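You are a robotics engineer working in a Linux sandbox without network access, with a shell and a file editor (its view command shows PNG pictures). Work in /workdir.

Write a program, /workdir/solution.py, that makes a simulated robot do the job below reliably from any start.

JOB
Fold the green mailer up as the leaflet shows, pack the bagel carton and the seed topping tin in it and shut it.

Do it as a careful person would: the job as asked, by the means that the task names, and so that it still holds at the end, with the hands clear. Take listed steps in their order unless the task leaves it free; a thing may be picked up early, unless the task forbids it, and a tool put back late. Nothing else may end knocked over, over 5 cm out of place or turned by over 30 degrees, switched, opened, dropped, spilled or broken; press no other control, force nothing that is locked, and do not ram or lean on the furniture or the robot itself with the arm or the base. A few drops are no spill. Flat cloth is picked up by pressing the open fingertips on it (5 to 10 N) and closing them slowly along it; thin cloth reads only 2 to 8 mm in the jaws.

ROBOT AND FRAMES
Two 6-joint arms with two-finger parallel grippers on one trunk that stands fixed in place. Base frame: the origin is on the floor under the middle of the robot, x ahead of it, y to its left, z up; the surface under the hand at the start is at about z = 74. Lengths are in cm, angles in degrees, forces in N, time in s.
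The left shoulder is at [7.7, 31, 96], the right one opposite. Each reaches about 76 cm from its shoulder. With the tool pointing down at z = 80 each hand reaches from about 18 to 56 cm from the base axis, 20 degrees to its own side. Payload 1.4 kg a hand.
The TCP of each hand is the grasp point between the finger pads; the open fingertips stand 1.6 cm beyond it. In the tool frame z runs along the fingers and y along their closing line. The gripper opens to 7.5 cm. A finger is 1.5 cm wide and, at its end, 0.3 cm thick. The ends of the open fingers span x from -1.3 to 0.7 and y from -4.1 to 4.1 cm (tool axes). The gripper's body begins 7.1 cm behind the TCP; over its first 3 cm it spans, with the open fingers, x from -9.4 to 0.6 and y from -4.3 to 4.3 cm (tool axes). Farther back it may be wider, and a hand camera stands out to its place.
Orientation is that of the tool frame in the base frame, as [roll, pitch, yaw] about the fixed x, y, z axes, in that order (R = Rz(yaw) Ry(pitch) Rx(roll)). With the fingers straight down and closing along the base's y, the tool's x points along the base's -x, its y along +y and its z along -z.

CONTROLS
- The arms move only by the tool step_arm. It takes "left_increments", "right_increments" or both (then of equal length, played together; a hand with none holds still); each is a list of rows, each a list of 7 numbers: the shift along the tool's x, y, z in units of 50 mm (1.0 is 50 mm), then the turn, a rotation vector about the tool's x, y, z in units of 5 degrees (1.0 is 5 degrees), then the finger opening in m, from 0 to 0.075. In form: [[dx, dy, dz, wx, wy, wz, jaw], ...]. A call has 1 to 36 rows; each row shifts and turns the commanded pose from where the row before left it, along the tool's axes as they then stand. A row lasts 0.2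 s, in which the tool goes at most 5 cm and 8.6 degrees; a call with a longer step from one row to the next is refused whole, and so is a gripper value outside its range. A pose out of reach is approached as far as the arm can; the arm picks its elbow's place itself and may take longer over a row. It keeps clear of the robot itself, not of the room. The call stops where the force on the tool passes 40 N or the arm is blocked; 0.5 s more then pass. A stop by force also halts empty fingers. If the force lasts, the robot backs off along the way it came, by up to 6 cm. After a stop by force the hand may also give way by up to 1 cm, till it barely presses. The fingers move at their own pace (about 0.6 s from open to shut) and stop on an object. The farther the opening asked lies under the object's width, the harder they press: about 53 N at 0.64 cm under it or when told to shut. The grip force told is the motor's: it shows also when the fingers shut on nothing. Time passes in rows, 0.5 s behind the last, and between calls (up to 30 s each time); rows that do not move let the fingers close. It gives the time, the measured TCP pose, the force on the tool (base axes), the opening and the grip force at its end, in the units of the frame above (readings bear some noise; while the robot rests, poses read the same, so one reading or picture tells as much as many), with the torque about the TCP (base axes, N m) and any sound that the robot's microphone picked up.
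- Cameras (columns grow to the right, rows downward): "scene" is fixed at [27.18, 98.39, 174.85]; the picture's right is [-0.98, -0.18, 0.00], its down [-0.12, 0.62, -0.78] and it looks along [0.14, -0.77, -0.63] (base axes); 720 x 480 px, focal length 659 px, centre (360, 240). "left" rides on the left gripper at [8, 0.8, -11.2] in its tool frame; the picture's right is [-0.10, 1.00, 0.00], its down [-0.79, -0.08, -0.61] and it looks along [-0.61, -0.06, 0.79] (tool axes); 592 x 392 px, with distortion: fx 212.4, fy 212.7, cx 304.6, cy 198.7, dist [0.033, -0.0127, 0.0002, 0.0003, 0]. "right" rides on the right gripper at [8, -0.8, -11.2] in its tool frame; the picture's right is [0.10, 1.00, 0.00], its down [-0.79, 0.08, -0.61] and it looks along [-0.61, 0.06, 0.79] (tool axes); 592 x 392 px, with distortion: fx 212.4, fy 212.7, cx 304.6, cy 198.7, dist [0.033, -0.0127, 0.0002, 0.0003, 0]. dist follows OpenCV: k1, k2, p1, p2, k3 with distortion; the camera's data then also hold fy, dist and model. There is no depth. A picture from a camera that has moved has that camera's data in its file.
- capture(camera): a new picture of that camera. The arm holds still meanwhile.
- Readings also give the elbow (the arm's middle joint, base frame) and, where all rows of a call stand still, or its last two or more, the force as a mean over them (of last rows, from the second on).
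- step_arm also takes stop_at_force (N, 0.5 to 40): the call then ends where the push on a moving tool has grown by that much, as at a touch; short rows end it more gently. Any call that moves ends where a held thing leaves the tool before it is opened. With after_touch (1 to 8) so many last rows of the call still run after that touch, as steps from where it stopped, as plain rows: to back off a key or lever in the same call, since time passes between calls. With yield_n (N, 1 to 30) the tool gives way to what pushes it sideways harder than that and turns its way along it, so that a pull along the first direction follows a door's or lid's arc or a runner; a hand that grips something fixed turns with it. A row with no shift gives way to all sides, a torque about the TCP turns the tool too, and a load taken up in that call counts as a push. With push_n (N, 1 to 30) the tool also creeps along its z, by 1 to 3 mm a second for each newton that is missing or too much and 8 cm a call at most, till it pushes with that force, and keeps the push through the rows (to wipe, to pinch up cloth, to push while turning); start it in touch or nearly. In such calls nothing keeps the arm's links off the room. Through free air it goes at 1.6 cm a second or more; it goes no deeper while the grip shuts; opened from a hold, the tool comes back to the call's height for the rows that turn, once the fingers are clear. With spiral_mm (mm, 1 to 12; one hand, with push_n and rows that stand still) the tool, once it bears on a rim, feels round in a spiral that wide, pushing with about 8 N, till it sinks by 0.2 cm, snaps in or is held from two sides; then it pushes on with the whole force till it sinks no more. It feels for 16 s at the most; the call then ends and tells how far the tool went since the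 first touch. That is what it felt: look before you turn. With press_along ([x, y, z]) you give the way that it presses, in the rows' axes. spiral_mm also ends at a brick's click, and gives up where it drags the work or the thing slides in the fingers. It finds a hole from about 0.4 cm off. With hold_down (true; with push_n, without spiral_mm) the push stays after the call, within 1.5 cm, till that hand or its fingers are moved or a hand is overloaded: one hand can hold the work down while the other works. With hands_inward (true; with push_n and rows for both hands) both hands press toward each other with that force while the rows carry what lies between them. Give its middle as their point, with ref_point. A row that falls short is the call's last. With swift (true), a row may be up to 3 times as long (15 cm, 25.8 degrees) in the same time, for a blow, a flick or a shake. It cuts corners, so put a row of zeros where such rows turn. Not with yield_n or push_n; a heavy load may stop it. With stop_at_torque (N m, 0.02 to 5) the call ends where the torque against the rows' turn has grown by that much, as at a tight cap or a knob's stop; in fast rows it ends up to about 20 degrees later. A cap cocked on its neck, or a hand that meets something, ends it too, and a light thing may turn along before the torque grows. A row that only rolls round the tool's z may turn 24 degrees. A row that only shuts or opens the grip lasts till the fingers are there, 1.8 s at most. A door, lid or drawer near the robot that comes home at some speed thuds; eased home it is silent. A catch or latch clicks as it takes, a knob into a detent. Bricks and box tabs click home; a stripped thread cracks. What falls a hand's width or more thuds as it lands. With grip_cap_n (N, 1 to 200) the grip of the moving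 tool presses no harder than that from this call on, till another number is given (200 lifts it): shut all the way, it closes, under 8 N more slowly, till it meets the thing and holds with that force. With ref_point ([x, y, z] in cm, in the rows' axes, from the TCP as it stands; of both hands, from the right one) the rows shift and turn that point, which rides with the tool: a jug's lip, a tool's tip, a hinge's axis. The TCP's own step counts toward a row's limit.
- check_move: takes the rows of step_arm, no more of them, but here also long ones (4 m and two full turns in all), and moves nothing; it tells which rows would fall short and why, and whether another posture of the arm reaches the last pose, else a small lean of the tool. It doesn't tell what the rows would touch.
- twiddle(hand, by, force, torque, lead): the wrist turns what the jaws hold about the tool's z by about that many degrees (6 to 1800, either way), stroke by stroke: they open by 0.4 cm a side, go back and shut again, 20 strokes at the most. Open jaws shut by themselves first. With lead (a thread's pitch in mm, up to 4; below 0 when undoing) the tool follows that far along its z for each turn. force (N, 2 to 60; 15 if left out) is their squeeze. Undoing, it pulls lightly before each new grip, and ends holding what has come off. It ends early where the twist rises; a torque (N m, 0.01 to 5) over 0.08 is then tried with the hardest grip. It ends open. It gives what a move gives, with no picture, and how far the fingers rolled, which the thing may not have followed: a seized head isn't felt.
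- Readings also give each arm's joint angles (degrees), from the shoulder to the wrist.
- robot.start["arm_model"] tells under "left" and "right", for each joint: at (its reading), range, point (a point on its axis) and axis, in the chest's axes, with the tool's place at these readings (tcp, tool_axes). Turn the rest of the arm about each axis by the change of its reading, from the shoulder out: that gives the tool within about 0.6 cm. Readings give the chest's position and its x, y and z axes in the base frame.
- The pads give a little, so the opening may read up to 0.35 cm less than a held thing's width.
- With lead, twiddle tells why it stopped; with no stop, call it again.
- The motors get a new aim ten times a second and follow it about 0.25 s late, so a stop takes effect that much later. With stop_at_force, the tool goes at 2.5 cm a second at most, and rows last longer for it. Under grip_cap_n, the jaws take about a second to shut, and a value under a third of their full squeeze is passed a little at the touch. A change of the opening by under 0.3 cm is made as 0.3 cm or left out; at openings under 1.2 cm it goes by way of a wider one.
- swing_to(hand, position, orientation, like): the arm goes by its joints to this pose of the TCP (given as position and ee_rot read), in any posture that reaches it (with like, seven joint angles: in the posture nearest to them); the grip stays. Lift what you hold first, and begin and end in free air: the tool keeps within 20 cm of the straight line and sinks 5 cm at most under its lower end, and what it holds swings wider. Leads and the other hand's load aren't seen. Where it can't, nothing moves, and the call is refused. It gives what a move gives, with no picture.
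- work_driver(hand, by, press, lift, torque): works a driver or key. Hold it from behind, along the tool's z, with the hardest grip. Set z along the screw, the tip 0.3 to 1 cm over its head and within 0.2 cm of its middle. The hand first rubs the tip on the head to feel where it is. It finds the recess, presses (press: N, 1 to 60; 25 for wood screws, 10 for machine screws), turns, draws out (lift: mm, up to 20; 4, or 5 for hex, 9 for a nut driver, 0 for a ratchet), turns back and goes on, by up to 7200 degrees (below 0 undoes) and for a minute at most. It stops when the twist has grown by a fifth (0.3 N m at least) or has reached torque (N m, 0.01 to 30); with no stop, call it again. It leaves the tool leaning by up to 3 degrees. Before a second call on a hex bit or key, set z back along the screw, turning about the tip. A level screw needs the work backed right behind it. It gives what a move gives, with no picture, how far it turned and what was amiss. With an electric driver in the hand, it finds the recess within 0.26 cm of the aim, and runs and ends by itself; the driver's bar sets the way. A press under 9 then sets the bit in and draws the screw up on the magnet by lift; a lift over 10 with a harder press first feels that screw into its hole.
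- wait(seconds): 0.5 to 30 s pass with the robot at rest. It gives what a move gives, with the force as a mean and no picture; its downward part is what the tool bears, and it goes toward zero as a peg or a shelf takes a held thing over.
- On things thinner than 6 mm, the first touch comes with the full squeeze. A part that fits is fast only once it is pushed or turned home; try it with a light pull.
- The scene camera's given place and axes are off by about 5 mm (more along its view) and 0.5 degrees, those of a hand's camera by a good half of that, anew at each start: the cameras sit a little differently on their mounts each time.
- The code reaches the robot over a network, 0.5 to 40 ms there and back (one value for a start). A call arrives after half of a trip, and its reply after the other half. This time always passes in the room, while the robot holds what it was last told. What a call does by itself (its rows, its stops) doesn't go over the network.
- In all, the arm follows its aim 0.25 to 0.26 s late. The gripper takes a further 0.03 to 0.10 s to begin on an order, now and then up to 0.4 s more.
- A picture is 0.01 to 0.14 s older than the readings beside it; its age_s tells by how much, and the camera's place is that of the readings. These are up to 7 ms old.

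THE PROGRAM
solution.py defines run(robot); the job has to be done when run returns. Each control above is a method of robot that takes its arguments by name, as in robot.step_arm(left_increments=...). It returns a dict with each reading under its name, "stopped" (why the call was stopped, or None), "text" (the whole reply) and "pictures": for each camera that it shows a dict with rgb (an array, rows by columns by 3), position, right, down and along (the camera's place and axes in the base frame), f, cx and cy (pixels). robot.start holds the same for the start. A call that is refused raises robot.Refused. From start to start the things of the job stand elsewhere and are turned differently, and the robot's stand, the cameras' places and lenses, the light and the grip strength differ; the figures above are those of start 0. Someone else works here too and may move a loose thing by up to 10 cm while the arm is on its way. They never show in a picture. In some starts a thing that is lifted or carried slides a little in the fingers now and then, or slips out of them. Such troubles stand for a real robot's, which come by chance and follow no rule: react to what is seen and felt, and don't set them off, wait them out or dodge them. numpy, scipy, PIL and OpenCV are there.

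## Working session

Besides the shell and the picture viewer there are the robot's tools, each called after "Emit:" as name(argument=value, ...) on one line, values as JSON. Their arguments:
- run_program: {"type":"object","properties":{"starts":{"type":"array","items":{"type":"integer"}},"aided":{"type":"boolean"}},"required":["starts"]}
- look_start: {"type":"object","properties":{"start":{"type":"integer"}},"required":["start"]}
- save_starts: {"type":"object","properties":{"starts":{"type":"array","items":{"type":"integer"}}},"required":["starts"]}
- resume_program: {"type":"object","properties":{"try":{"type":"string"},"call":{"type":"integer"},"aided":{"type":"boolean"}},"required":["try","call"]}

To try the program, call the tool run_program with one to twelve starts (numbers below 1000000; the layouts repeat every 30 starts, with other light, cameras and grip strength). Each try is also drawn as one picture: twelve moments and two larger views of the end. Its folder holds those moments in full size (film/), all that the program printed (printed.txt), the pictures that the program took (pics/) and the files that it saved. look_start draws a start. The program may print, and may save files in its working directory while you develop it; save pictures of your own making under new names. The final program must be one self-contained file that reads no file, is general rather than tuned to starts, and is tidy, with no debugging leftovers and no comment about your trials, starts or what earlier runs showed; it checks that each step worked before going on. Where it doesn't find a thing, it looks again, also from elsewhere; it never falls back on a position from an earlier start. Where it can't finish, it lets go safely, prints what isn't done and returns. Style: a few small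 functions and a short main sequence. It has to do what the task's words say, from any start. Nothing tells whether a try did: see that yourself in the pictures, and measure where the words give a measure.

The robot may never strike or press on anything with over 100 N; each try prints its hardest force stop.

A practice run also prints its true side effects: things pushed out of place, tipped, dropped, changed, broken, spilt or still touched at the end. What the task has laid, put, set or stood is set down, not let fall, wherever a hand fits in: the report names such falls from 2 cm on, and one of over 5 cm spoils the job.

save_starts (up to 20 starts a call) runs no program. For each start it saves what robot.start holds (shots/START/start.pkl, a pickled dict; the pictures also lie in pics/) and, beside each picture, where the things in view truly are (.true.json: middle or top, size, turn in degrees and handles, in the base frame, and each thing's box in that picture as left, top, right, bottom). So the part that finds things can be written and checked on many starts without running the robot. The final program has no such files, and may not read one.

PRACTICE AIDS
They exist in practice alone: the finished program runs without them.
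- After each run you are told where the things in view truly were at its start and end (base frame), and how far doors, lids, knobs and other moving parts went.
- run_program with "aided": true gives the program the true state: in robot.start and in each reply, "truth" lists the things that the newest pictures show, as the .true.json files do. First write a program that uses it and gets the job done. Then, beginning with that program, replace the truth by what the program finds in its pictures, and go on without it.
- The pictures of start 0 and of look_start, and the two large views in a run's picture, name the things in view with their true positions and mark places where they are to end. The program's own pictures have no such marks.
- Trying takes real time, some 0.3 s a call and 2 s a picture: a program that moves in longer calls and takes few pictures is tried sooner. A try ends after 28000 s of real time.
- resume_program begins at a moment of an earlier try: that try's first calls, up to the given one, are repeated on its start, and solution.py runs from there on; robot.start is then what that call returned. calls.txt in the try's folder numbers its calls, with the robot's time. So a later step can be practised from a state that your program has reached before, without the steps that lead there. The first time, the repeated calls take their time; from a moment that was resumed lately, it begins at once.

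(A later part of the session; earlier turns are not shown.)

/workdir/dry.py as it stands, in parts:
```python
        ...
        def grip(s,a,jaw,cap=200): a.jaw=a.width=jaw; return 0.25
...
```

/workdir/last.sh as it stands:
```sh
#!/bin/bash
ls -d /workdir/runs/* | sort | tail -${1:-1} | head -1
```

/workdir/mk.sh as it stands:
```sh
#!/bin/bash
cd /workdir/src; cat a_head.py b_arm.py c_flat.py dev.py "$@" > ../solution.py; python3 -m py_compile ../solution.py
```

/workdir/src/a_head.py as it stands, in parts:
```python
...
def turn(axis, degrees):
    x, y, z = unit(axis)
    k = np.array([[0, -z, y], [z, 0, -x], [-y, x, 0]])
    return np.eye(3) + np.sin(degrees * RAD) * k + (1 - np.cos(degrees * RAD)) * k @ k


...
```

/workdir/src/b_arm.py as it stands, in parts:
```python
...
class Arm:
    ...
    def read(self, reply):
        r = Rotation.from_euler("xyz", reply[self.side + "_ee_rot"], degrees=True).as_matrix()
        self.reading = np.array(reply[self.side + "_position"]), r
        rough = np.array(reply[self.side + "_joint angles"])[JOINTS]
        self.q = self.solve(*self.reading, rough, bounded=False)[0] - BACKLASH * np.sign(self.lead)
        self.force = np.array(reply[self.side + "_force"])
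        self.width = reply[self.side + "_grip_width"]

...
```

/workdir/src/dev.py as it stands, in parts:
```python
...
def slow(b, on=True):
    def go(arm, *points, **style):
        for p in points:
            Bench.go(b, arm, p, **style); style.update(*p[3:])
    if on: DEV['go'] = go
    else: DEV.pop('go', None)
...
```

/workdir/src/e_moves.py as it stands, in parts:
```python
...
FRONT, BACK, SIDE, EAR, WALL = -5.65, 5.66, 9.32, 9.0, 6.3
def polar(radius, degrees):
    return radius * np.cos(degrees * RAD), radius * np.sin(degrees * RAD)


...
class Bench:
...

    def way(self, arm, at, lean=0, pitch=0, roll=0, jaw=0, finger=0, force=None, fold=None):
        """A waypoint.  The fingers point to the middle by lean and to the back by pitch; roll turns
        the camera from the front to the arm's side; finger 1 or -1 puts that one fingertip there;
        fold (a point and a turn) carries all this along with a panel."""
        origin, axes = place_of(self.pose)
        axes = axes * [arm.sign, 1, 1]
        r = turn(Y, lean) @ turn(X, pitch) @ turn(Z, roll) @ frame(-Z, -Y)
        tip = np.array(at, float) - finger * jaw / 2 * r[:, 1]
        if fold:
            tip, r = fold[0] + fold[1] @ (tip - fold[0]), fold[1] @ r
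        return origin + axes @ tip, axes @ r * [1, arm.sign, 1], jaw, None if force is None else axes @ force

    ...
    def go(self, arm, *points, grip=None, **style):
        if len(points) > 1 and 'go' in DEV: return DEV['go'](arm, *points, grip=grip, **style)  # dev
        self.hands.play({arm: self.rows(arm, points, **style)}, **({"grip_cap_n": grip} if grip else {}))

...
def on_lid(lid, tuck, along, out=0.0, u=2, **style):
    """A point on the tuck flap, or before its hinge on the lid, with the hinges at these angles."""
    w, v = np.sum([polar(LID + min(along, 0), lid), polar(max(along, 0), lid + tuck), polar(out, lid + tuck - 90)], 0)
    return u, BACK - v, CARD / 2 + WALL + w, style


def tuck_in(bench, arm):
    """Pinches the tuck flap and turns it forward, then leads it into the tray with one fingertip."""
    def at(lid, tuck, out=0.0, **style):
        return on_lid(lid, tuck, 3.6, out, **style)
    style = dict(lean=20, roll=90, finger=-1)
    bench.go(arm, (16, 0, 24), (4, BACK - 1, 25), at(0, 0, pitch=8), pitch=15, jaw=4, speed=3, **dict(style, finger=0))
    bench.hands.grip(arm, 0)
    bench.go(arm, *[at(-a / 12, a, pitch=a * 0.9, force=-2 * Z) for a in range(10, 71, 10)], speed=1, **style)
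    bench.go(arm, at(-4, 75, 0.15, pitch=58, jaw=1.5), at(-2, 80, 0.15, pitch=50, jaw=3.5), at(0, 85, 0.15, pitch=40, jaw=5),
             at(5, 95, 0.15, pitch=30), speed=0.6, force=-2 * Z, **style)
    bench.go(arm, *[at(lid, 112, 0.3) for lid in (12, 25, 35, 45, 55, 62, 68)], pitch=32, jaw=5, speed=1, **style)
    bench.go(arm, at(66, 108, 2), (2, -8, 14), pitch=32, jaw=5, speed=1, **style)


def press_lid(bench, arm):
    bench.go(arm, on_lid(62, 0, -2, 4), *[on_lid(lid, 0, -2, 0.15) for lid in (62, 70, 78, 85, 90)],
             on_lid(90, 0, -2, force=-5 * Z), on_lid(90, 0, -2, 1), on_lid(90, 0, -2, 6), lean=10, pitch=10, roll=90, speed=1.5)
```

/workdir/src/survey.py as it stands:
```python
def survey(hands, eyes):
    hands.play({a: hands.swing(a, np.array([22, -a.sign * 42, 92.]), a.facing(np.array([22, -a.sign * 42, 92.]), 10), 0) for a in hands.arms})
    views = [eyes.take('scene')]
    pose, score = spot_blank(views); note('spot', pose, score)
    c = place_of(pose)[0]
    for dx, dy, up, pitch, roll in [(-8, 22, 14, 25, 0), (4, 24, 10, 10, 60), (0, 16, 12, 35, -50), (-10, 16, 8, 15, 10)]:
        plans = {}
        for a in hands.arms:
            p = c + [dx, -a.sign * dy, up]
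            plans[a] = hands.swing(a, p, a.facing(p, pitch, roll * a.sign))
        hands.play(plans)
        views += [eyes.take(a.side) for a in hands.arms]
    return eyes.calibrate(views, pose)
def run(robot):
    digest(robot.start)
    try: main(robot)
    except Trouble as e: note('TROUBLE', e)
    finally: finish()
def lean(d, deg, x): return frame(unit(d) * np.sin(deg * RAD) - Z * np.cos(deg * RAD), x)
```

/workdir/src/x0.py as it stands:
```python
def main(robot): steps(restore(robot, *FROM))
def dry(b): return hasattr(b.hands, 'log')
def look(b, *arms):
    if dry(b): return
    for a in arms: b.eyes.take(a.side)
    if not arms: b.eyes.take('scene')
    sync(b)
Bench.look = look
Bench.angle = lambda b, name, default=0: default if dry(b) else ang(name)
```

Emit:
resume_program(try="060_start1", call=232, aided=true)

```text
start 1: the program ran to its end; ended at 428 s after 58 calls; force stops 0; side effects: none; picture: runs/061_start1/film.png
truly, at the start (base frame, cm): green mailer middle [37.5, -7.0, 74.1], turned -91.0 degrees; bagel carton middle [49.2, 28.5, 75.1], turned 33.0 degrees; green mailer inside top [37.9, -7.0, 74.3], turned -91.0 degrees; seed topping tin middle [47.7, -26.5, 74.8], turned -11.0 degrees; green mailer right inner wall middle [37.3, -26.4, 74.1], turned to 0.0 degrees (shut 90.0, open 0.0); green mailer right wall top middle [37.3, -23.0, 74.1], turned to 0.0 degrees (shut 90.0, open 0.0); green mailer right front ear middle [28.7, -18.4, 74.1], turned to -0.0 degrees (shut 90.0, open 0.0); green mailer left inner wall middle [37.7, 12.4, 74.1], turned to 0.0 degrees (shut 90.0, open 0.0); green mailer right outer wall middle [37.3, -19.5, 74.1], turned to -0.0 degrees (shut 90.0, open 0.0); green mailer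 left wall top middle [37.7, 9.0, 74.1], turned to 0.0 degrees (shut 90.0, open 0.0); green mailer right back ear middle [46.0, -18.6, 74.1], turned to 0.0 degrees (shut 90.0, open 0.0)
truly, at the end (base frame, cm): green mailer middle [49.2, -5.2, 74.1], turned -110.0 degrees; bagel carton middle [49.2, -4.9, 75.4], turned -109.0 degrees; green mailer inside top [49.6, -5.3, 74.3], turned -110.0 degrees; seed topping tin middle [49.3, -5.4, 77.3], turned 55.0 degrees; green mailer tuck flap middle [45.0, -3.7, 89.4], turned to 24.0 degrees (shut 90.0, open 0.0); green mailer front wall middle [43.9, -3.3, 77.3], turned to 89.5 degrees (shut 90.0, open 0.0); green mailer right lid wing middle [46.8, -12.5, 82.9], turned to 102.8 degrees (shut 90.0, open 0.0); green mailer lid middle [51.0, -5.8, 84.4], turned to 44.2 degrees (shut 90.0, open 0.0); green mailer right front ear middle [43.2, -12.6, 77.2], turned to 89.5 degrees (shut 90.0, open 0.0); green mailer right wall top middle [46.2, -13.7, 80.5], turned to 88.0 degrees (shut 90.0, open 0.0); green mailer right inner wall middle [46.3, -13.3, 77.4], turned to 91.4 degrees (shut 90.0, open 0.0); green mailer right outer wall middle [46.0, -14.0, 77.3], turned to 89.6 degrees (shut 90.0, open 0.0); green mailer left lid wing middle [52.1, 2.0, 82.9], turned to 100.1 degrees (shut 90.0, open 0.0); green mailer left wall top middle [52.3, 3.3, 80.5], turned to 88.9 degrees (shut 90.0, open 0.0); green mailer left inner wall middle [52.2, 2.9, 77.4], turned to 90.4 degrees (shut 90.0, open 0.0); green mailer left outer wall middle [52.4, 3.6, 77.3], turned to 89.6 degrees (shut 90.0, open 0.0)
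truly, parts that move: green mailer right inner wall turns from 90 (shut) to 0 (open) degrees: 0 at the start, 0 to 91.4 on the way, 91.4 at the end; green mailer right wall top turns from 90 (shut) to 0 (open) degrees: 0 at the start, 0 to 88.1 on the way, 88 at the end; green mailer right front ear turns from 90 (shut) to 0 (open) degrees: -0 at the start, -0 to 89.5 on the way, 89.5 at the end; green mailer left inner wall turns from 90 (shut) to 0 (open) degrees: 0 at the start, 0 to 90.4 on the way, 90.4 at the end; green mailer right outer wall turns from 90 (shut) to 0 (open) degrees: -0 at the start, -0 to 89.6 on the way, 89.6 at the end; green mailer left wall top turns from 90 (shut) to 0 (open) degrees: 0 at the start, 0 to 89 on the way, 88.9 at the end; green mailer right back ear turns from 90 (shut) to 0 (open) degrees: 0 at the start, 0 to 0 on the way, 0 at the end; green mailer left outer wall turns from 90 (shut) to 0 (open) degrees: 89.6 at the start, 89.6 to 89.6 on the way, 89.6 at the end
```

```bash
cd /workdir && cat $(./last.sh)/log.txt | cut -c1-200
```

```text
233  L(-4.9 5.7 12.9) e(0.1 -0.2 -0.1) F(-1 -2 2) j5.0   
234  L(-4.8 5.6 12.7) e(0.2 -0.2 -0.3) F(-1 -2 1) j0.2   
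236  R(12.0 8.6 12.7) e(0.2 0.7 -0.3) F(2 -2 0) j7.0 M(39.4 -2.5 -93) bw=90 rlw=14  
237  R(4.8 5.4 12.3) e(0.3 -0.5 -0.7) F(2 -3 -1) j1.2 M(39.6 -2.6 -92) rlw=168  
238  R(4.8 5.4 12.3) e(0.3 -0.4 -0.7) F(2 -2 -0) j0.7 M(39.5 -2.6 -92) rlw=172  
239  R(4.8 5.4 12.3) e(0.3 -0.4 -0.7) F(2 -2 1) j0.7 M(39.5 -2.5 -92)  
241  L(-4.8 5.7 12.7) e(0.2 -0.3 -0.3) F(-0 0 0) j4.0 M(39.6 -2.4 -93)  
242  L(-18.1 5.7 15.0) e(-0.1 0.0 -0.0) F(0 3 1) j4.0 M(39.6 -2.4 -94)  
243  L(-12.2 8.7 12.8) e(-0.4 0.9 -0.2) F(-1 -5 0) j7.0 M(39.3 -2.1 -92) llw=14  
244  L(-4.9 5.7 12.3) e(-0.5 -0.2 -0.7) F(-2 -4 0) j1.1 M(39.6 -2.1 -94) llw=169  
245  L(-4.9 5.6 12.4) e(-0.5 -0.3 -0.6) F(-2 -4 0) j0.7 M(39.6 -2.2 -93) llw=172  
246  L(-4.9 5.6 12.4) e(-0.5 -0.3 -0.6) F(-3 -4 0) j0.7   
248  R(4.8 5.6 12.4) e(0.1 -0.4 -0.6) F(1 -2 -1) j2.5 M(39.9 -2.5 -90) rfe=90 rlw=155  
249  R(13.9 3.2 14.0) e(-0.1 0.1 -0.0) F(-3 -5 -0) j7.4 M(39.9 -2.6 -90) rlw=103  
251  L(-4.8 5.4 12.4) e(-0.4 -0.2 -0.6) F(-2 -4 0) j2.5 M(40.4 -2.8 -92) llw=147  
252  L(-13.9 3.1 13.8) e(0.1 -0.1 -0.2) F(2 -1 -4) j7.4 M(40.4 -2.9 -92) llw=101  
254  L(-22.0 -3.1 13.9) e(0.0 -0.1 -0.1) F(-0 3 -1) j0.0   
256  R(16.0 0.0 24.0) e(0.0 0.0 -0.0) F(1 -2 -3) j4.0 fw=89  
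257  R(4.1 4.5 24.8) e(0.1 -0.2 -0.2) F(7 -8 -5) j4.0   
258  R(2.1 5.6 20.9) e(0.1 -0.1 -0.1) F(5 -11 -4) j4.0   
259  R(2.1 5.5 20.9) e(0.1 -0.2 -0.1) F(1 -4 -1) j0.2 M(41.1 -2.8 -94) fw=90 l=2 llw=100 tf=6  
260  R(2.1 5.1 20.8) e(0.1 -0.1 -0.2) F(2 -0 0) j0.2 M(41.1 -2.7 -95) l=3 tf=5  
261  R(2.1 4.4 20.7) e(0.1 -0.5 -0.1) F(-6 8 6) j0.2 M(41.5 -2.6 -97) l=7 tf=10  
262  R(2.2 3.7 20.5) e(0.2 -0.7 -0.1) F(1 1 4) j0.2 M(42.0 -2.5 -100 tilt1) l=9 tf=15  
263  R(2.3 3.7 20.3) e(0.3 -0.4 0.0) F(-4 3 6) j0.2 M(42.5 -2.3 -102 tilt2) tf=24  
264  R(2.5 3.6 20.1) e(0.5 -0.2 0.2) F(1 1 4) j0.2 M(43.1 -2.2 -105 tilt3) l=8 tf=34  
265  R(2.7 3.6 19.9) e(0.7 -0.0 0.4) F(2 -2 5) j0.2 M(43.5 -2.1 -107 tilt4) l=7 tf=45  
266  R(2.9 3.5 19.5) e(0.9 -0.0 0.6) F(-1 -1 8) j0.2 M(44.0 -2.0 -110 tilt6) liw=90 tf=54  
267  R(2.0 2.9 18.2) e(0.3 0.2 0.1) F(-1 0 -0) j1.5 M(43.8 -2.8 -112) bw=91 l=12 tf=41  
268  R(1.7 1.9 17.4) e(0.2 0.4 0.4) F(-3 2 -1) j3.5 l=15 tf=35  
269  R(1.5 0.9 16.8) e(0.1 0.7 0.5) F(-1 0 -1) j5.0 l=17 tf=32  
270  R(1.4 -0.1 16.5) e(-0.2 0.9 0.8) F(1 -2 2) j5.0 l=22  
271  R(1.0 -0.5 15.4) e(-0.5 1.4 1.2) F(1 1 4) j5.0 l=29 tf=30  
272  R(0.6 -2.6 13.9) e(-0.9 1.2 1.2) F(-2 4 1) j5.0 M(43.5 -2.9 -112) l=40 tf=28  
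273  R(0.4 -3.9 12.6) e(-1.1 1.1 1.2) F(-1 2 4) j5.0 M(43.4 -2.9 -112) l=50  
274  R(0.7 -5.0 10.8) e(-0.9 0.9 1.0) F(1 -0 3) j5.0 l=60 tf=27  
275  R(0.6 -5.8 8.9) e(-1.0 0.7 0.8) F(1 2 4) j5.0 l=70  
276  R(0.8 -6.3 7.3) e(-0.8 0.6 0.5) F(2 -1 4) j5.0 M(43.5 -3.0 -111) l=78  
277  R(0.9 -6.4 6.2) e(-0.7 0.5 0.4) F(0 0 4) j5.0 l=83 tf=26  
278  R(1.3 -8.4 6.6) e(-0.3 0.5 0.3) F(-3 3 -2) j5.0 M(43.5 -3.1 -111) l=79  
279  R(1.5 -10.2 12.6) e(-0.1 -0.0 -0.2) F(-0 1 -4) j5.0 l=44 tf=24  
281  R(2.0 -0.6 14.2) e(0.0 -0.2 0.0) F(7 -5 -2) j0.0 M(45.8 -3.8 -107 tilt6) bw=89 l=30 tf=23  
282  R(1.8 -2.1 11.1) e(-0.2 0.1 0.3) F(-4 2 1) j0.0 M(46.5 -3.8 -109)  
283  R(1.7 -2.9 9.9) e(-0.3 -0.2 0.2) F(-2 2 3) j0.0 M(46.7 -3.9 -109) l=34  
284  R(1.7 -3.3 8.7) e(-0.3 -0.2 0.2) F(-1 1 3) j0.0 M(47.5 -4.2 -109) l=40 tf=24  
285  R(1.9 -3.4 7.3) e(-0.1 -0.1 -0.0) F(-5 2 2) j0.0 M(48.4 -4.7 -110) l=46 low=90 tf=26  
286  R(1.9 -3.4 6.8) e(-0.1 -0.0 0.2) F(-5 1 2) j0.0 M(48.7 -4.9 -110) l=48  
287  R(2.4 -3.7 5.5) e(0.4 -0.4 -0.9) F(5 -3 2) j0.0 M(49.2 -5.2 -110) l=53  
288  R(3.0 -4.0 5.7) e(1.0 -0.7 -1.8) F(-4 0 -3) j0.0 l=52  
289  R(2.7 -3.8 10.6) e(0.7 -0.5 -1.8) F(1 -2 -2) j0.0 l=44 tf=24  
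```

```bash
cd /workdir && python3 - <<'EOF'
p='/workdir/src/e_moves.py'; s=open(p).read()
s=s.replace("jaw=0, finger=0, force=None, fold=None):","jaw=0, finger=0, force=None, fold=None, over=0):")
s=s.replace("r = turn(Y, lean) @ turn(X, pitch)","r = turn(X, over) @ turn(Y, lean) @ turn(X, pitch)")
s=s[:s.index('def tuck_in')]+'''def hold_tray(bench, arm):
    """Presses on the top of a side wall, clear of the lid's way."""
    bench.go(arm, (16, -3, 11), (8.75, -0.5, 9), (8.75, -0.5, 7.2), *[(8.75, -0.5, 6.7, dict(force=-f * Z)) for f in (4, 10, 18, 18)], lean=38, pitch=8)


def tuck_in(bench, arm):
    """Pinches the tuck flap and turns it forward, then leads it into the tray with one fingertip."""
    def at(lid, tuck, out=0.0, **style):
        return on_lid(lid, tuck, 3.8, out, **style)
    style = dict(lean=25, roll=90, finger=-1)
    bench.go(arm, (16, 0, 24), (4, BACK - 0.5, 25), at(0, 0, over=3), over=10, jaw=4, speed=3, **dict(style, finger=0))
    bench.hands.grip(arm, 0)
    bench.go(arm, *[at(-a / 12, a, over=a * 0.92, force=-2 * Z) for a in range(10, 71, 10)], speed=1, **style)
    bench.go(arm, at(-4, 75, 0.15, over=58, jaw=1.5), at(-2, 80, 0.15, over=50, jaw=3.5), at(0, 85, 0.15, over=40, jaw=5),
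             at(5, 95, 0.15, over=30), speed=0.6, force=-2 * Z, **style)
    bench.go(arm, *[at(lid, 112, 0.3) for lid in (12, 25, 35, 45, 55, 62, 68)], over=32, jaw=5, speed=1, **style)
    bench.go(arm, at(66, 108, 2), (2, -8, 14), over=32, jaw=5, speed=1, **style)


'''+s[s.index('def press_lid'):]
open(p,'w').write(s)
p='/workdir/src/f_items.py'; s=open(p).read()
open(p,'w').write(s)
EOF
cat > src/x1.py <<'EOF'
FROM = '061_start1', 255
def steps(b):
    hands = b.hands; L, R = hands.arms
    hold_tray(b, L)
    b.look(R)
    if not dry(b): slow(b)
    tuck_in(b, R)
    slow(b, False)
    b.go(L, (8.75, -0.5, 6.8), (11, -1, 10), (22, -3, 14), lean=38, pitch=8)
    b.look(L)
    if not dry(b): slow(b)
    press_lid(b, R)
    b.look(L)
EOF
python3 dry.py e_moves.py,f_items.py,x0.py,x1.py 39.7,-2.6,-91 | cut -c1-150; ./mk.sh e_moves.py f_items.py survey.py x0.py x1.py
```

```text
14 rows L(-8.8 -0.5 6.7)(19 31 113 13 58 28) | guard 23.0 fing/fing phys 26.4 low 9.3 lim 42 trunk 15 lid -2.5 wr 4.6
17 rows R(2.0 5.7 21.2)(30 34 62 67 70 -57) | guard 12.4 fing/fing phys 12.5 low 19.3 lim 19 trunk 15 lid -2.9 wr 13.5
13 rows R(2.0 3.4 19.0)(47 8 141 -36 109 -70) | guard 8.0 fing/fing phys 9.3 low 18.2 lim 29 trunk 5 lid -0.3 wr 13.5
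12 rows R(2.0 -1.2 15.6)(44 6 124 12 91 -53) | guard 7.3 fing/fing phys 9.3 low 16.7 lim 32 trunk 5 lid 2.0 wr 13.3
15 rows R(2.0 -6.9 5.4)(53 15 144 -18 98 -46) | guard 7.8 fing/fing phys 8.9 low 6.7 lim 29 trunk 4 lid 4.6 wr 13.3
10 rows R(2.0 -10.1 12.7)(58 -3 141 3 101 -42) | guard 10.0 fing/body phys 9.2 low 6.9 lim 27 trunk 2 lid 10.6 wr 16.7
 5 rows L(-22.0 -3.0 14.0)(-2 17 113 42 52 3) | guard 13.2 fing/fing phys 11.3 low 9.4 lim 44 trunk 15 lid -2.5 wr 4.7
20 rows R(2.0 -3.3 12.4)(45 24 99 43 90 -43) | guard 12.0 fing/body phys 15.5 low 10.6 lim 37 trunk 5 lid 3.5 wr 5.4
```

Emit:
resume_program(try="061_start1", call=255, aided=true)

```text
start 1: the program ran to its end; ended at 434 s after 38 calls; force stops 0; side effects: post box flap is still touched; picture: runs/062_start1/film.png
truly, at the start (base frame, cm): green mailer middle [37.5, -7.0, 74.1], turned -91.0 degrees; bagel carton middle [49.2, 28.5, 75.1], turned 33.0 degrees; green mailer inside top [37.9, -7.0, 74.3], turned -91.0 degrees; seed topping tin middle [47.7, -26.5, 74.8], turned -11.0 degrees; green mailer right inner wall middle [37.3, -26.4, 74.1], turned to 0.0 degrees (shut 90.0, open 0.0); green mailer right wall top middle [37.3, -23.0, 74.1], turned to 0.0 degrees (shut 90.0, open 0.0); green mailer right front ear middle [28.7, -18.4, 74.1], turned to -0.0 degrees (shut 90.0, open 0.0); green mailer left inner wall middle [37.7, 12.4, 74.1], turned to 0.0 degrees (shut 90.0, open 0.0); green mailer right outer wall middle [37.3, -19.5, 74.1], turned to -0.0 degrees (shut 90.0, open 0.0); green mailer left wall top middle [37.7, 9.0, 74.1], turned to 0.0 degrees (shut 90.0, open 0.0); green mailer right back ear middle [46.0, -18.6, 74.1], turned to 0.0 degrees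 (shut 90.0, open 0.0)
truly, at the end (base frame, cm): green mailer middle [44.2, -3.0, 74.2], turned -95.0 degrees; bagel carton middle [43.6, -2.3, 75.4], turned -93.0 degrees; green mailer inside top [44.6, -3.1, 74.3], turned -95.0 degrees; seed topping tin middle [43.6, -2.7, 77.4], turned 70.0 degrees; green mailer tuck flap middle [38.3, -2.5, 84.4], turned to -71.4 degrees (shut 90.0, open 0.0); green mailer lid middle [44.3, -3.0, 81.1], turned to 82.5 degrees (shut 90.0, open 0.0); green mailer front wall middle [38.5, -2.6, 77.3], turned to 89.3 degrees (shut 90.0, open 0.0); green mailer right wall top middle [43.5, -12.0, 80.5], turned to 87.8 degrees (shut 90.0, open 0.0); green mailer right lid wing middle [43.4, -10.7, 78.8], turned to 102.9 degrees (shut 90.0, open 0.0); green mailer right front ear middle [40.3, -11.8, 77.2], turned to 89.5 degrees (shut 90.0, open 0.0); green mailer right inner wall middle [43.5, -11.6, 77.4], turned to 91.5 degrees (shut 90.0, open 0.0); green mailer right outer wall middle [43.5, -12.4, 77.3], turned to 89.6 degrees (shut 90.0, open 0.0); green mailer left lid wing middle [44.6, 4.8, 78.8], turned to 100.2 degrees (shut 90.0, open 0.0); green mailer left wall top middle [44.9, 6.0, 80.5], turned to 88.8 degrees (shut 90.0, open 0.0); green mailer back wall middle [49.8, -3.5, 77.3], turned to 91.2 degrees (shut 90.0, open 0.0); green mailer left outer wall middle [45.0, 6.3, 77.3], turned to 89.6 degrees (shut 90.0, open 0.0)
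truly, parts that move: green mailer right inner wall turns from 90 (shut) to 0 (open) degrees: 0 at the start, 0 to 91.5 on the way, 91.5 at the end; green mailer right wall top turns from 90 (shut) to 0 (open) degrees: 0 at the start, 0 to 88.1 on the way, 87.8 at the end; green mailer right front ear turns from 90 (shut) to 0 (open) degrees: -0 at the start, -0 to 89.5 on the way, 89.5 at the end; green mailer left inner wall turns from 90 (shut) to 0 (open) degrees: 0 at the start, 0 to 90.6 on the way, 90.6 at the end; green mailer right outer wall turns from 90 (shut) to 0 (open) degrees: -0 at the start, -0 to 89.6 on the way, 89.6 at the end; green mailer left wall top turns from 90 (shut) to 0 (open) degrees: 0 at the start, 0 to 89 on the way, 88.8 at the end; green mailer right back ear turns from 90 (shut) to 0 (open) degrees: 0 at the start, 0 to 89.5 on the way, 89.5 at the end; green mailer left lid wing turns from 90 (shut) to 0 (open) degrees: 0 at the start, 0 to 172 on the way, 100.2 at the end
```

```bash
cd /workdir && cat $(./last.sh)/log.txt | cut -c1-200
```

```text
256  L(-9.3 -1.2 6.1) e(-0.5 -0.7 -0.6) F(-2 -1 20) j0.0 llw=100  
258  R(16.0 -0.0 23.9) e(-0.0 -0.0 -0.1) F(0 -0 -3) j4.0 rlw=103  
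259  R(4.1 5.0 24.9) e(0.1 -0.2 -0.1) F(5 -8 -4) j4.0   
260  R(2.2 5.6 21.2) e(0.2 -0.1 -0.0) F(-2 5 2) j4.0   
261  R(2.1 5.5 21.2) e(0.1 -0.2 -0.0) F(2 -2 0) j0.2 tf=2  
262  R(2.2 4.8 21.1) e(0.2 -0.4 -0.1) F(-4 7 6) j0.2 l=2 tf=6  
263  R(2.2 4.0 20.9) e(0.2 -0.8 -0.1) F(-2 6 5) j0.2 l=4 tf=13  
264  R(2.2 3.5 20.7) e(0.2 -0.8 -0.1) F(-1 5 6) j0.2 l=3 tf=23  
265  R(2.2 3.5 20.4) e(0.2 -0.5 -0.1) F(-0 -1 4) j0.2 l=2 tf=34  
266  R(2.1 3.4 19.9) e(0.1 -0.3 -0.1) F(-3 4 4) j0.2 bw=89 tf=47  
267  R(2.1 3.3 19.4) e(0.1 -0.2 -0.1) F(2 0 7) j0.2 l=-2 tf=58  
268  R(2.1 3.2 18.8) e(0.1 -0.1 -0.2) F(1 -0 6) j0.2 bw=88 tf=68  
269  R(2.0 2.4 17.8) e(0.0 -0.1 -0.3) F(-1 -0 -2) j1.6 bw=90 l=7 tf=48  
270  R(2.1 1.3 17.0) e(0.1 0.1 0.0) F(0 -0 -2) j3.5 bw=91 l=9 tf=41  
271  R(2.0 0.6 16.8) e(0.0 0.6 0.5) F(2 -2 1) j5.0 fw=90 tf=38  
272  R(1.9 -0.1 16.6) e(-0.1 1.2 1.0) F(2 -3 2) j5.0 l=12  
273  R(1.5 0.1 16.0) e(-0.5 2.1 2.0) F(0 5 6) j5.0 l=14 tf=37  
274  R(1.2 -2.0 14.7) e(-0.8 1.9 2.2) F(1 4 3) j5.0 l=28 tf=33  
275  R(1.1 -3.2 13.6) e(-0.9 1.9 2.5) F(1 -0 9) j5.0 l=37 tf=32  
276  R(1.4 -5.5 10.6) e(-0.6 0.5 1.1) F(-1 -1 6) j5.0 bw=88 l=62  
277  R(1.4 -6.7 8.2) e(-0.6 -0.1 0.4) F(1 -1 6) j5.0 l=77 tf=18  
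278  R(1.3 -7.0 6.7) e(-0.7 -0.2 0.2) F(-0 -1 4) j5.0 l=85 tf=10  
279  R(1.2 -7.2 5.8) e(-0.8 -0.3 0.3) F(-3 -3 5) j5.0 l=89 tf=6  
280  R(1.6 -8.3 6.6) e(-0.4 0.6 0.6) F(-1 3 -0) j5.0 bw=91 l=82 tf=22  
281  R(1.9 -10.1 12.6) e(-0.1 -0.0 -0.1) F(0 1 -2) j5.0 l=55 tf=23  
282  L(-22.1 -3.2 13.6) e(-0.1 -0.2 -0.4) F(1 1 -3) j0.0 M(40.4 -3.0 -92)  
284  R(1.5 -0.2 15.0) e(-0.5 0.1 0.8) F(4 -8 1) j0.4 M(46.1 -3.0 -94) bw=90 l=66 riw=92 tf=-44  
285  R(1.5 -1.4 11.5) e(-0.5 0.8 0.7) F(-4 4 4) j0.5 M(46.2 -3.0 -94) l=84 tf=-60  
286  R(1.5 -1.7 10.4) e(-0.5 1.0 0.8) F(-3 3 4) j0.5 bw=91 l=89 tf=-63  
287  R(1.4 -1.1 10.1) e(-0.6 2.0 1.6) F(-0 3 7) j0.2 fw=88 l=92 liw=91 tf=-76  
288  R(1.4 -1.0 10.1) e(-0.6 2.2 2.7) F(0 1 12) j0.2   
289  R(1.4 -1.1 10.0) e(-0.6 2.3 3.4) F(-1 1 17) j0.2   
290  R(1.5 -1.1 10.0) e(-0.5 2.2 3.5) F(1 -1 21) j0.2   
291  R(1.5 -1.1 10.0) e(-0.5 2.2 2.6) F(-2 1 16) j0.2   
292  R(1.6 -2.6 11.9) e(-0.4 0.7 -0.5) F(0 0 -2) j0.2 M(44.2 -3.0 -95) fw=89 l=82 tf=-71  
```

```bash
cd /workdir && python3 - <<'EOF'
p='/workdir/src/e_moves.py'; s=open(p).read()
s=s[:s.index('def tuck_in')]+'''def tuck_in(bench, arm):
    """Pinches the tuck flap and turns it forward, then leads it into the tray with one fingertip."""
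    def at(lid, tuck, out=0.0, **style):
        return on_lid(lid, tuck, 4.2, out, **style)
    style = dict(lean=25, roll=90, finger=-1)
    bench.go(arm, (16, 0, 24), (4, BACK - 0.5, 25), at(0, 0, over=3), over=10, jaw=4, speed=3, **dict(style, finger=0))
    bench.hands.grip(arm, 0)
    bench.go(arm, *[at(-0.45 * a, 1.45 * a, over=a, force=-2 * Z) for a in range(10, 71, 15)], speed=1, **style)
    bench.go(arm, at(-28, 104, 0.15, over=60, jaw=1.5), at(-22, 106, 0.15, over=50, jaw=3), at(-12, 108, 0.15, over=40, jaw=4),
             at(0, 110, 0.15, over=30), speed=0.6, force=-2 * Z, **style)
    bench.go(arm, *[at(lid, 112, 0.3) for lid in (12, 25, 35, 45, 55, 60, 65)], over=32, jaw=4, speed=1, **style)
    bench.go(arm, at(63, 108, 2), (2, -8, 15), over=32, jaw=4, speed=1, **style)


'''+s[s.index('def press_lid'):]
open(p,'w').write(s)
EOF
cat > src/x1.py <<'EOF'
FROM = '062_start1', 257
def steps(b):
    hands = b.hands; L, R = hands.arms
    if dry(b): hold_tray(b, L)
    else: slow(b)
    tuck_in(b, R)
    b.look(R)
EOF
python3 dry.py e_moves.py,f_items.py,x0.py,x1.py 39.7,-2.6,-91 | cut -c1-150; ./mk.sh e_moves.py f_items.py survey.py x0.py x1.py
```

```text
14 rows L(-8.8 -0.5 6.7)(19 31 113 13 58 28) | guard 23.0 fing/fing phys 26.4 low 9.3 lim 42 trunk 15 lid -2.5 wr 4.6
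17 rows R(2.0 5.7 21.6)(30 35 61 68 70 -57) | guard 12.8 fing/fing phys 12.7 low 19.3 lim 18 trunk 15 lid -2.7 wr 13.9
13 rows R(2.0 7.4 17.2)(43 20 139 -51 107 -76) | guard 6.7 fing/body phys 7.1 low 15.6 lim 28 trunk 6 lid -2.3 wr 10.7
15 rows R(2.0 -0.1 15.1)(42 8 122 11 90 -54) | guard 7.1 fing/fing phys 7.2 low 16.1 lim 35 trunk 7 lid -1.9 wr 10.8
14 rows R(2.0 -6.5 5.8)(52 14 143 -17 97 -47) | guard 7.5 fing/fing phys 8.9 low 7.3 lim 30 trunk 4 lid 4.1 wr 12.4
11 rows R(2.0 -9.7 13.9)(58 -4 139 7 101 -43) | guard 9.8 fing/body phys 9.3 low 7.6 lim 28 trunk 3 lid 10.6 wr 16.2
```

Emit:
resume_program(try="062_start1", call=257, aided=true)

```text
start 1: the program ran to its end; ended at 422 s after 23 calls; force stops 0; side effects: post box flap is still touched; post box left side is still touched; post box left roll is still touched; picture: runs/063_start1/film.png
truly, at the start (base frame, cm): green mailer middle [37.5, -7.0, 74.1], turned -91.0 degrees; bagel carton middle [49.2, 28.5, 75.1], turned 33.0 degrees; green mailer inside top [37.9, -7.0, 74.3], turned -91.0 degrees; seed topping tin middle [47.7, -26.5, 74.8], turned -11.0 degrees; green mailer right inner wall middle [37.3, -26.4, 74.1], turned to 0.0 degrees (shut 90.0, open 0.0); green mailer right wall top middle [37.3, -23.0, 74.1], turned to 0.0 degrees (shut 90.0, open 0.0); green mailer right front ear middle [28.7, -18.4, 74.1], turned to -0.0 degrees (shut 90.0, open 0.0); green mailer left inner wall middle [37.7, 12.4, 74.1], turned to 0.0 degrees (shut 90.0, open 0.0); green mailer right outer wall middle [37.3, -19.5, 74.1], turned to -0.0 degrees (shut 90.0, open 0.0); green mailer left wall top middle [37.7, 9.0, 74.1], turned to 0.0 degrees (shut 90.0, open 0.0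); green mailer right back ear middle [46.0, -18.6, 74.1], turned to 0.0 degrees (shut 90.0, open 0.0)
truly, at the end (base frame, cm): green mailer middle [40.3, -3.0, 74.1], turned -92.0 degrees; bagel carton middle [40.7, -2.6, 75.4], turned -92.0 degrees; green mailer inside top [40.7, -3.0, 74.3], turned -92.0 degrees; seed topping tin middle [40.8, -3.0, 77.3], turned 71.0 degrees; green mailer left wall top middle [40.7, 5.9, 80.5], turned to 89.0 degrees (shut 90.0, open 0.0); green mailer left lid wing middle [40.3, 4.8, 81.7], turned to 100.3 degrees (shut 90.0, open 0.0); green mailer left outer wall middle [40.7, 6.3, 77.3], turned to 90.3 degrees (shut 90.0, open 0.0); green mailer left inner wall middle [40.7, 5.6, 77.4], turned to 90.4 degrees (shut 90.0, open 0.0); green mailer tuck flap middle [34.2, -2.7, 87.8], turned to 9.4 degrees (shut 90.0, open 0.0); green mailer lid middle [41.3, -3.0, 83.5], turned to 54.6 degrees (shut 90.0, open 0.0); green mailer front wall middle [34.6, -2.7, 77.3], turned to 89.5 degrees (shut 90.0, open 0.0); green mailer back wall middle [45.9, -3.2, 77.3], turned to 91.2 degrees (shut 90.0, open 0.0); green mailer right lid wing middle [39.6, -10.6, 81.7], turned to 103.0 degrees (shut 90.0, open 0.0); green mailer right wall top middle [39.9, -12.0, 80.5], turned to 88.0 degrees (shut 90.0, open 0.0); green mailer right inner wall middle [39.9, -11.6, 77.4], turned to 91.3 degrees (shut 90.0, open 0.0); leaflet middle [81.0, 10.0, 87.3], turned -96.0 degrees
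truly, parts that move: green mailer right inner wall turns from 90 (shut) to 0 (open) degrees: 0 at the start, 0 to 91.3 on the way, 91.3 at the end; green mailer right wall top turns from 90 (shut) to 0 (open) degrees: 0 at the start, 0 to 88 on the way, 88 at the end; green mailer right front ear turns from 90 (shut) to 0 (open) degrees: -0 at the start, -0 to -0 on the way, -0 at the end; green mailer left inner wall turns from 90 (shut) to 0 (open) degrees: 0 at the start, 0 to 90.4 on the way, 90.4 at the end; green mailer right outer wall turns from 90 (shut) to 0 (open) degrees: -0 at the start, -0 to 89.6 on the way, 89.6 at the end; green mailer left wall top turns from 90 (shut) to 0 (open) degrees: 0 at the start, 0 to 89 on the way, 89 at the end; green mailer right back ear turns from 90 (shut) to 0 (open) degrees: 0 at the start, 0 to 0 on the way, 0 at the end; green mailer right lid wing turns from 90 (shut) to 0 (open) degrees: 103.1 at the start, 103 to 103.1 on the way, 103 at the end
```

```bash
cd /workdir && cat $(./last.sh)/log.txt | cut -c1-200
```

```text
258  R(16.0 -0.0 23.8) e(0.0 -0.0 -0.2) F(1 0 -3) j4.0   
259  R(4.1 5.0 24.9) e(0.1 -0.1 -0.1) F(5 -7 -5) j4.0   
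260  R(2.1 5.6 21.6) e(0.1 -0.1 -0.0) F(-1 1 1) j4.0   
261  R(2.1 5.5 21.6) e(0.1 -0.2 -0.0) F(2 -3 0) j0.2 tf=2  
262  R(2.1 5.0 21.5) e(0.1 -0.8 -0.1) F(-4 7 6) j0.2 tf=8  
263  R(2.2 5.0 21.1) e(0.2 -1.0 0.1) F(-3 3 7) j0.2 bw=88 l=-2 tf=27  
264  R(2.2 6.0 20.2) e(0.2 -0.4 0.1) F(-3 4 4) j0.2 bw=87 l=-10 tf=53  
265  R(2.1 6.8 18.9) e(0.1 -0.0 0.1) F(0 -1 7) j0.2 bw=85 l=-16 tf=76  
266  R(2.0 7.4 17.3) e(0.0 -0.0 0.1) F(1 -1 7) j0.2 l=-23 tf=98  
267  R(2.0 6.5 16.7) e(-0.0 0.1 0.0) F(-1 -1 -1) j1.6 bw=89 fw=90 l=-4 tf=63  
268  R(2.0 4.9 16.3) e(0.0 0.3 0.2) F(-2 2 -2) j3.0 bw=90 tf=52  
269  R(2.0 2.9 16.1) e(0.0 0.7 0.5) F(0 1 -0) j4.0 bw=91 l=5 tf=48  
270  R(2.0 1.1 16.0) e(-0.0 1.1 0.9) F(3 -3 1) j4.0 l=13  
271  R(1.9 -0.4 15.4) e(-0.1 1.6 1.4) F(-2 6 1) j4.0 l=22  
272  R(1.9 -2.0 14.5) e(-0.1 1.8 2.0) F(-0 4 4) j4.0 l=31  
273  R(1.8 -2.5 14.0) e(-0.2 2.4 3.0) F(4 -3 11) j4.0 bw=90 l=36 tf=45  
274  R(2.0 -5.0 10.6) e(-0.0 0.7 1.2) F(3 -4 8) j4.0 bw=86 l=66 tf=17  
275  R(2.0 -6.4 7.7) e(-0.0 -0.1 0.0) F(1 -2 6) j4.0 bw=88 l=81 tf=-2  
276  R(1.8 -6.8 6.4) e(-0.2 -0.4 -0.3) F(-2 -3 4) j4.0 bw=89 l=87 tf=-10  
277  R(1.8 -6.8 5.7) e(-0.2 -0.3 -0.2) F(-1 -3 5) j4.0 l=91 tf=-14  
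278  R(1.8 -7.1 7.4) e(-0.2 1.4 0.9) F(-2 6 -1) j4.0 M(40.4 -3.0 -92) bw=91 l=79  
279  R(1.8 -9.6 13.9) e(-0.2 0.1 -0.1) F(1 1 -3) j4.0 M(40.3 -3.0 -92) l=55 tf=9  
```

```bash
cd /workdir && python3 - <<'EOF'
p='/workdir/src/e_moves.py'; s=open(p).read()
s=s[:s.index('def tuck_in')]+'''def tuck_in(bench, arm):
    """Pinches the tuck flap and turns it forward, then leads it into the tray with one fingertip."""
    def at(lid, tuck, out=0.0, **style):
        return on_lid(lid, tuck, 4.4, out, **style)
    style = dict(lean=25, roll=90, finger=-1)
    bench.go(arm, (16, 0, 24), (4, BACK - 0.5, 25), at(0, 0, over=3), over=10, jaw=4, speed=3, **dict(style, finger=0))
    bench.hands.grip(arm, 0)
    bench.go(arm, *[at(lid, tuck, over=lid + tuck) for lid, tuck in ((-10, 25), (-25, 55), (-42, 85), (-58, 112), (-58, 112), (-40, 95), (-20, 80), (0, 68))], speed=1.5, **style)
    bench.go(arm, at(2, 68, 0.15, over=64, jaw=1), at(10, 78, 0.15, over=58, jaw=2.5), at(20, 90, 0.15, over=50, jaw=3.5),
             at(30, 102, 0.15, over=42), speed=0.8, **style)
    bench.go(arm, *[at(lid, 112, 0.3) for lid in (38, 45, 55, 60, 65)], over=36, jaw=3.5, speed=1, **style)
    bench.go(arm, at(63, 108, 2), (2, -8, 15), over=32, jaw=3.5, speed=1, **style)


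'''+s[s.index('def press_lid'):]
open(p,'w').write(s)
EOF
python3 dry.py e_moves.py,f_items.py,x0.py,x1.py 39.7,-2.6,-91 | cut -c1-150; ./mk.sh e_moves.py f_items.py survey.py x0.py x1.py
```

```text
14 rows L(-8.8 -0.5 6.7)(19 31 113 13 58 28) | guard 23.0 fing/fing phys 26.4 low 9.3 lim 42 trunk 15 lid -2.5 wr 4.6
17 rows R(2.0 5.7 21.8)(30 35 61 69 70 -57) | guard 12.9 fing/fing phys 12.7 low 19.3 lim 17 trunk 15 lid -2.7 wr 14.1
21 rows R(2.0 1.6 19.1)(51 8 146 -43 113 -71) | guard 7.6 fing/body phys 7.3 low 15.7 lim 27 trunk 3 lid -6.3 wr 5.2
13 rows R(2.0 -4.5 11.9)(53 5 143 -14 104 -52) | guard 7.3 fing/fing phys 9.5 low 12.7 lim 27 trunk 3 lid 3.9 wr 16.9
 8 rows R(2.0 -6.2 5.7)(53 16 146 -23 101 -48) | guard 9.1 fing/fing phys 9.3 low 6.9 lim 27 trunk 3 lid 8.5 wr 15.7
11 rows R(2.0 -9.5 14.1)(57 -4 138 7 101 -43) | guard 9.9 fing/body phys 9.2 low 7.3 lim 27 trunk 3 lid 10.6 wr 16.8
```

Emit:
resume_program(try="062_start1", call=257, aided=true)

```text
start 1: the program ran to its end; ended at 424 s after 24 calls; force stops 0; side effects: post box left side is still touched; post box left roll is still touched; picture: runs/064_start1/film.png
truly, at the start (base frame, cm): green mailer middle [37.5, -7.0, 74.1], turned -91.0 degrees; bagel carton middle [49.2, 28.5, 75.1], turned 33.0 degrees; green mailer inside top [37.9, -7.0, 74.3], turned -91.0 degrees; seed topping tin middle [47.7, -26.5, 74.8], turned -11.0 degrees; green mailer right inner wall middle [37.3, -26.4, 74.1], turned to 0.0 degrees (shut 90.0, open 0.0); green mailer right wall top middle [37.3, -23.0, 74.1], turned to 0.0 degrees (shut 90.0, open 0.0); green mailer right front ear middle [28.7, -18.4, 74.1], turned to -0.0 degrees (shut 90.0, open 0.0); green mailer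 left inner wall middle [37.7, 12.4, 74.1], turned to 0.0 degrees (shut 90.0, open 0.0); green mailer right outer wall middle [37.3, -19.5, 74.1], turned to -0.0 degrees (shut 90.0, open 0.0); green mailer left wall top middle [37.7, 9.0, 74.1], turned to 0.0 degrees (shut 90.0, open 0.0); green mailer right back ear middle [46.0, -18.6, 74.1], turned to 0.0 degrees (shut 90.0, open 0.0)
truly, at the end (base frame, cm): green mailer middle [40.4, -2.9, 74.1], turned -92.0 degrees; bagel carton middle [40.8, -2.5, 75.4], turned -91.0 degrees; green mailer inside top [40.8, -3.0, 74.3], turned -92.0 degrees; seed topping tin middle [40.9, -3.0, 77.3], turned 72.0 degrees; green mailer left wall top middle [40.7, 6.0, 80.5], turned to 89.0 degrees (shut 90.0, open 0.0); green mailer left outer wall middle [40.7, 6.4, 77.3], turned to 90.4 degrees (shut 90.0, open 0.0); green mailer left inner wall middle [40.7, 5.6, 77.4], turned to 90.4 degrees (shut 90.0, open 0.0); green mailer left lid wing middle [42.9, 4.8, 85.4], turned to 100.3 degrees (shut 90.0, open 0.0); green mailer tuck flap middle [41.1, -3.0, 91.9], turned to 62.9 degrees (shut 90.0, open 0.0); green mailer front wall middle [34.8, -2.8, 77.3], turned to 89.4 degrees (shut 90.0, open 0.0); green mailer lid middle [44.9, -3.1, 85.8], turned to 11.1 degrees (shut 90.0, open 0.0); green mailer back wall middle [46.1, -3.1, 77.3], turned to 90.4 degrees (shut 90.0, open 0.0); green mailer right lid wing middle [42.5, -10.7, 85.4], turned to 103.1 degrees (shut 90.0, open 0.0); green mailer right wall top middle [40.2, -12.0, 80.5], turned to 88.0 degrees (shut 90.0, open 0.0); green mailer right inner wall middle [40.2, -11.6, 77.4], turned to 91.3 degrees (shut 90.0, open 0.0); leaflet middle [81.0, 10.0, 87.3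], turned -96.0 degrees
truly, parts that move: green mailer right inner wall turns from 90 (shut) to 0 (open) degrees: 0 at the start, 0 to 91.3 on the way, 91.3 at the end; green mailer right wall top turns from 90 (shut) to 0 (open) degrees: 0 at the start, 0 to 88 on the way, 88 at the end; green mailer right front ear turns from 90 (shut) to 0 (open) degrees: -0 at the start, -0 to -0 on the way, -0 at the end; green mailer left inner wall turns from 90 (shut) to 0 (open) degrees: 0 at the start, 0 to 90.4 on the way, 90.4 at the end; green mailer right outer wall turns from 90 (shut) to 0 (open) degrees: -0 at the start, -0 to 89.6 on the way, 89.6 at the end; green mailer left wall top turns from 90 (shut) to 0 (open) degrees: 0 at the start, 0 to 89 on the way, 89 at the end; green mailer right back ear turns from 90 (shut) to 0 (open) degrees: 0 at the start, 0 to 0 on the way, 0 at the end; green mailer right lid wing turns from 90 (shut) to 0 (open) degrees: 103.1 at the start, 103.1 to 103.1 on the way, 103.1 at the end
```

```bash
cd /workdir && cat $(./last.sh)/log.txt | cut -c1-200
```

```text
258  R(16.1 -0.1 23.8) e(0.1 -0.1 -0.2) F(2 -3 -4) j4.0   
259  R(4.1 5.0 24.8) e(0.1 -0.1 -0.2) F(6 -9 -5) j4.0   
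260  R(2.2 5.5 21.9) e(0.2 -0.1 0.1) F(7 -12 -6) j4.0   
261  R(2.2 5.5 21.7) e(0.2 -0.1 -0.1) F(2 -1 0) j0.2 tf=2  
262  R(2.2 5.2 21.6) e(0.2 -1.2 0.1) F(-4 5 6) j0.2 bw=89 tf=14  
263  R(2.2 7.4 20.6) e(0.2 -0.7 0.4) F(-3 5 6) j0.2 bw=86 l=-12 tf=45  
264  R(2.2 9.8 18.3) e(0.2 -0.1 0.5) F(4 -5 3) j0.2 bw=85 l=-31 tf=79  
265  R(2.1 11.5 15.3) e(0.1 0.1 0.5) F(2 -1 4) j0.2 l=-48 tf=107  
266  R(2.1 11.6 15.3) e(0.1 0.2 0.5) F(-1 -2 4) j0.2 tf=108  
267  R(2.1 9.2 17.4) e(0.1 0.1 0.1) F(-2 4 -0) j0.2 bw=87 fw=90 l=-34 tf=93  
268  R(2.1 5.7 18.8) e(0.1 0.1 -0.2) F(-2 4 1) j0.2 bw=89 l=-18 tf=80  
269  R(2.0 1.6 18.8) e(0.0 0.0 -0.2) F(-2 4 -0) j0.2 bw=91 tf=68  
270  R(2.0 1.2 19.0) e(-0.0 0.2 0.4) F(1 1 -2) j1.0 tf=66  
271  R(2.0 -0.9 17.3) e(-0.0 0.4 0.8) F(-0 4 -1) j2.5 l=4 tf=76  
272  R(1.9 -2.7 15.1) e(-0.2 0.7 1.0) F(2 0 -1) j3.6 l=11 tf=88  
273  R(1.8 -3.8 12.8) e(-0.2 0.7 0.9) F(3 -4 2) j3.6 l=20 tf=104  
274  R(1.7 -4.2 11.3) e(-0.3 0.7 0.9) F(4 -3 3) j3.6 l=25 tf=115  
275  R(1.6 -4.9 10.1) e(-0.4 0.6 0.8) F(1 -1 6) j3.6 l=32  
276  R(2.1 -5.9 7.4) e(0.1 0.1 -0.1) F(-3 1 2) j3.6 bw=90 l=11 tf=63  
277  R(2.1 -6.2 6.2) e(0.1 -0.1 -0.4) F(2 -1 -0) j3.6   
278  R(2.1 -6.3 5.4) e(0.1 -0.0 -0.2) F(1 -0 4) j3.6   
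279  R(2.1 -8.2 6.4) e(0.1 0.1 -0.0) F(-0 -0 -6) j3.6 fw=89  
280  R(1.9 -9.6 13.8) e(-0.1 -0.1 -0.2) F(-0 2 -3) j3.6   
```

```bash
cd /workdir && python3 - <<'EOF'
p='/workdir/src/e_moves.py'; s=open(p).read()
s=s[:s.index('def tuck_in')]+'''def crease_tuck(bench, arm):
    """Pinches the tuck flap and turns it forward, bending the lid back to give the wrist room."""
    def at(lid, tuck, along=3.8, **style):
        return on_lid(lid, tuck, along, over=max(lid + tuck, 3), **style)
    style = dict(lean=25, roll=90)
    bench.go(arm, (16, 0, 24), (4, BACK - 0.5, 25), at(0, 0), over=10, jaw=4, speed=3, **style)
    bench.hands.grip(arm, 0)
    bench.go(arm, at(-10, 25), at(-25, 55), at(-40, 85), at(-50, 108), at(-50, 108), at(-35, 85), at(-20, 60), speed=1.5, **style)
    bench.hands.grip(arm, 3)
    bench.go(arm, at(-20, 60, 8), jaw=3, **style)


def shut_lid(bench, arm):
    """Straddles the corner of lid and tuck flap, leads the flap into the tray and presses the lid down."""
    def at(lid, tuck, over, out=0.15):
        w, v = polar(1.7, lid - 90)
        return on_lid(lid, tuck, 4.0, out, over=over, force=np.array([0, v, -w]))
    style = dict(lean=12, roll=90, jaw=4.6, finger=1)
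    bench.go(arm, on_lid(-20, 58, 7, 2, over=25), on_lid(-20, 58, 4, 1.5), at(-15, 58, 22), at(0, 68, 18), at(12, 78, 14), at(22, 90, 10),
             at(32, 102, 10), at(42, 110, 16), at(52, 113, 24), at(59, 113, 28), at(65, 110, 28), speed=1, **style)
    style.update(finger=-1, jaw=7.4, over=5)
    bench.go(arm, *[on_lid(lid, 0, -3.5, 0.15, force=-2 * Z) for lid in (67, 74, 82, 90)], on_lid(90, 0, -3.5, force=-6 * Z), speed=1, **style)
    bench.go(arm, on_lid(90, 0, -3.5, 1), on_lid(90, 0, -3.5, 8), speed=1, **style)
'''
open(p,'w').write(s)
EOF
cat > src/x1.py <<'EOF'
FROM = '062_start1', 257
def steps(b):
    hands = b.hands; L, R = hands.arms
    if dry(b): hold_tray(b, L)
    crease_tuck(b, R)
    b.look(R)
    if not dry(b): slow(b)
    shut_lid(b, R)
    b.look(R)
EOF
python3 dry.py e_moves.py,f_items.py,x0.py,x1.py 39.7,-2.6,-91 | cut -c1-150; ./mk.sh e_moves.py f_items.py survey.py x0.py x1.py
```

```text
14 rows L(-8.8 -0.5 6.7)(19 31 113 13 58 28) | guard 23.0 fing/fing phys 26.4 low 9.3 lim 42 trunk 15 lid -2.5 wr 4.6
17 rows R(2.0 5.7 21.2)(30 34 62 67 70 -57) | guard 12.4 fing/fing phys 12.5 low 19.3 lim 19 trunk 15 lid -2.9 wr 13.5
15 rows R(2.0 7.0 19.7)(37 11 113 9 92 -62) | guard 7.3 fing/body phys 7.3 low 15.7 lim 28 trunk 13 lid -5.7 wr 6.2
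 2 rows R(2.0 4.3 22.9)(40 5 113 16 94 -60) | guard 10.6 fing/fing phys 11.7 low 22.3 lim 55 trunk 13 lid -1.7 wr 13.7
34 rows R(2.0 -2.8 8.2)(50 20 122 11 103 -45) | guard 6.0 fing/body phys 4.8 low 10.3 lim 30 trunk 11 lid -7.1 wr 7.8
10 rows R(2.0 -5.5 6.1)(45 28 108 32 85 -44) | guard 3.5 fing/body phys 4.5 low 10.1 lim 47 trunk 12 lid 5.0 wr 5.9
 8 rows R(2.0 -5.5 14.1)(45 21 98 49 85 -44) | guard 5.3 fing/body phys 4.5 low 11.1 lim 37 trunk 17 lid 5.7 wr 6.2
```

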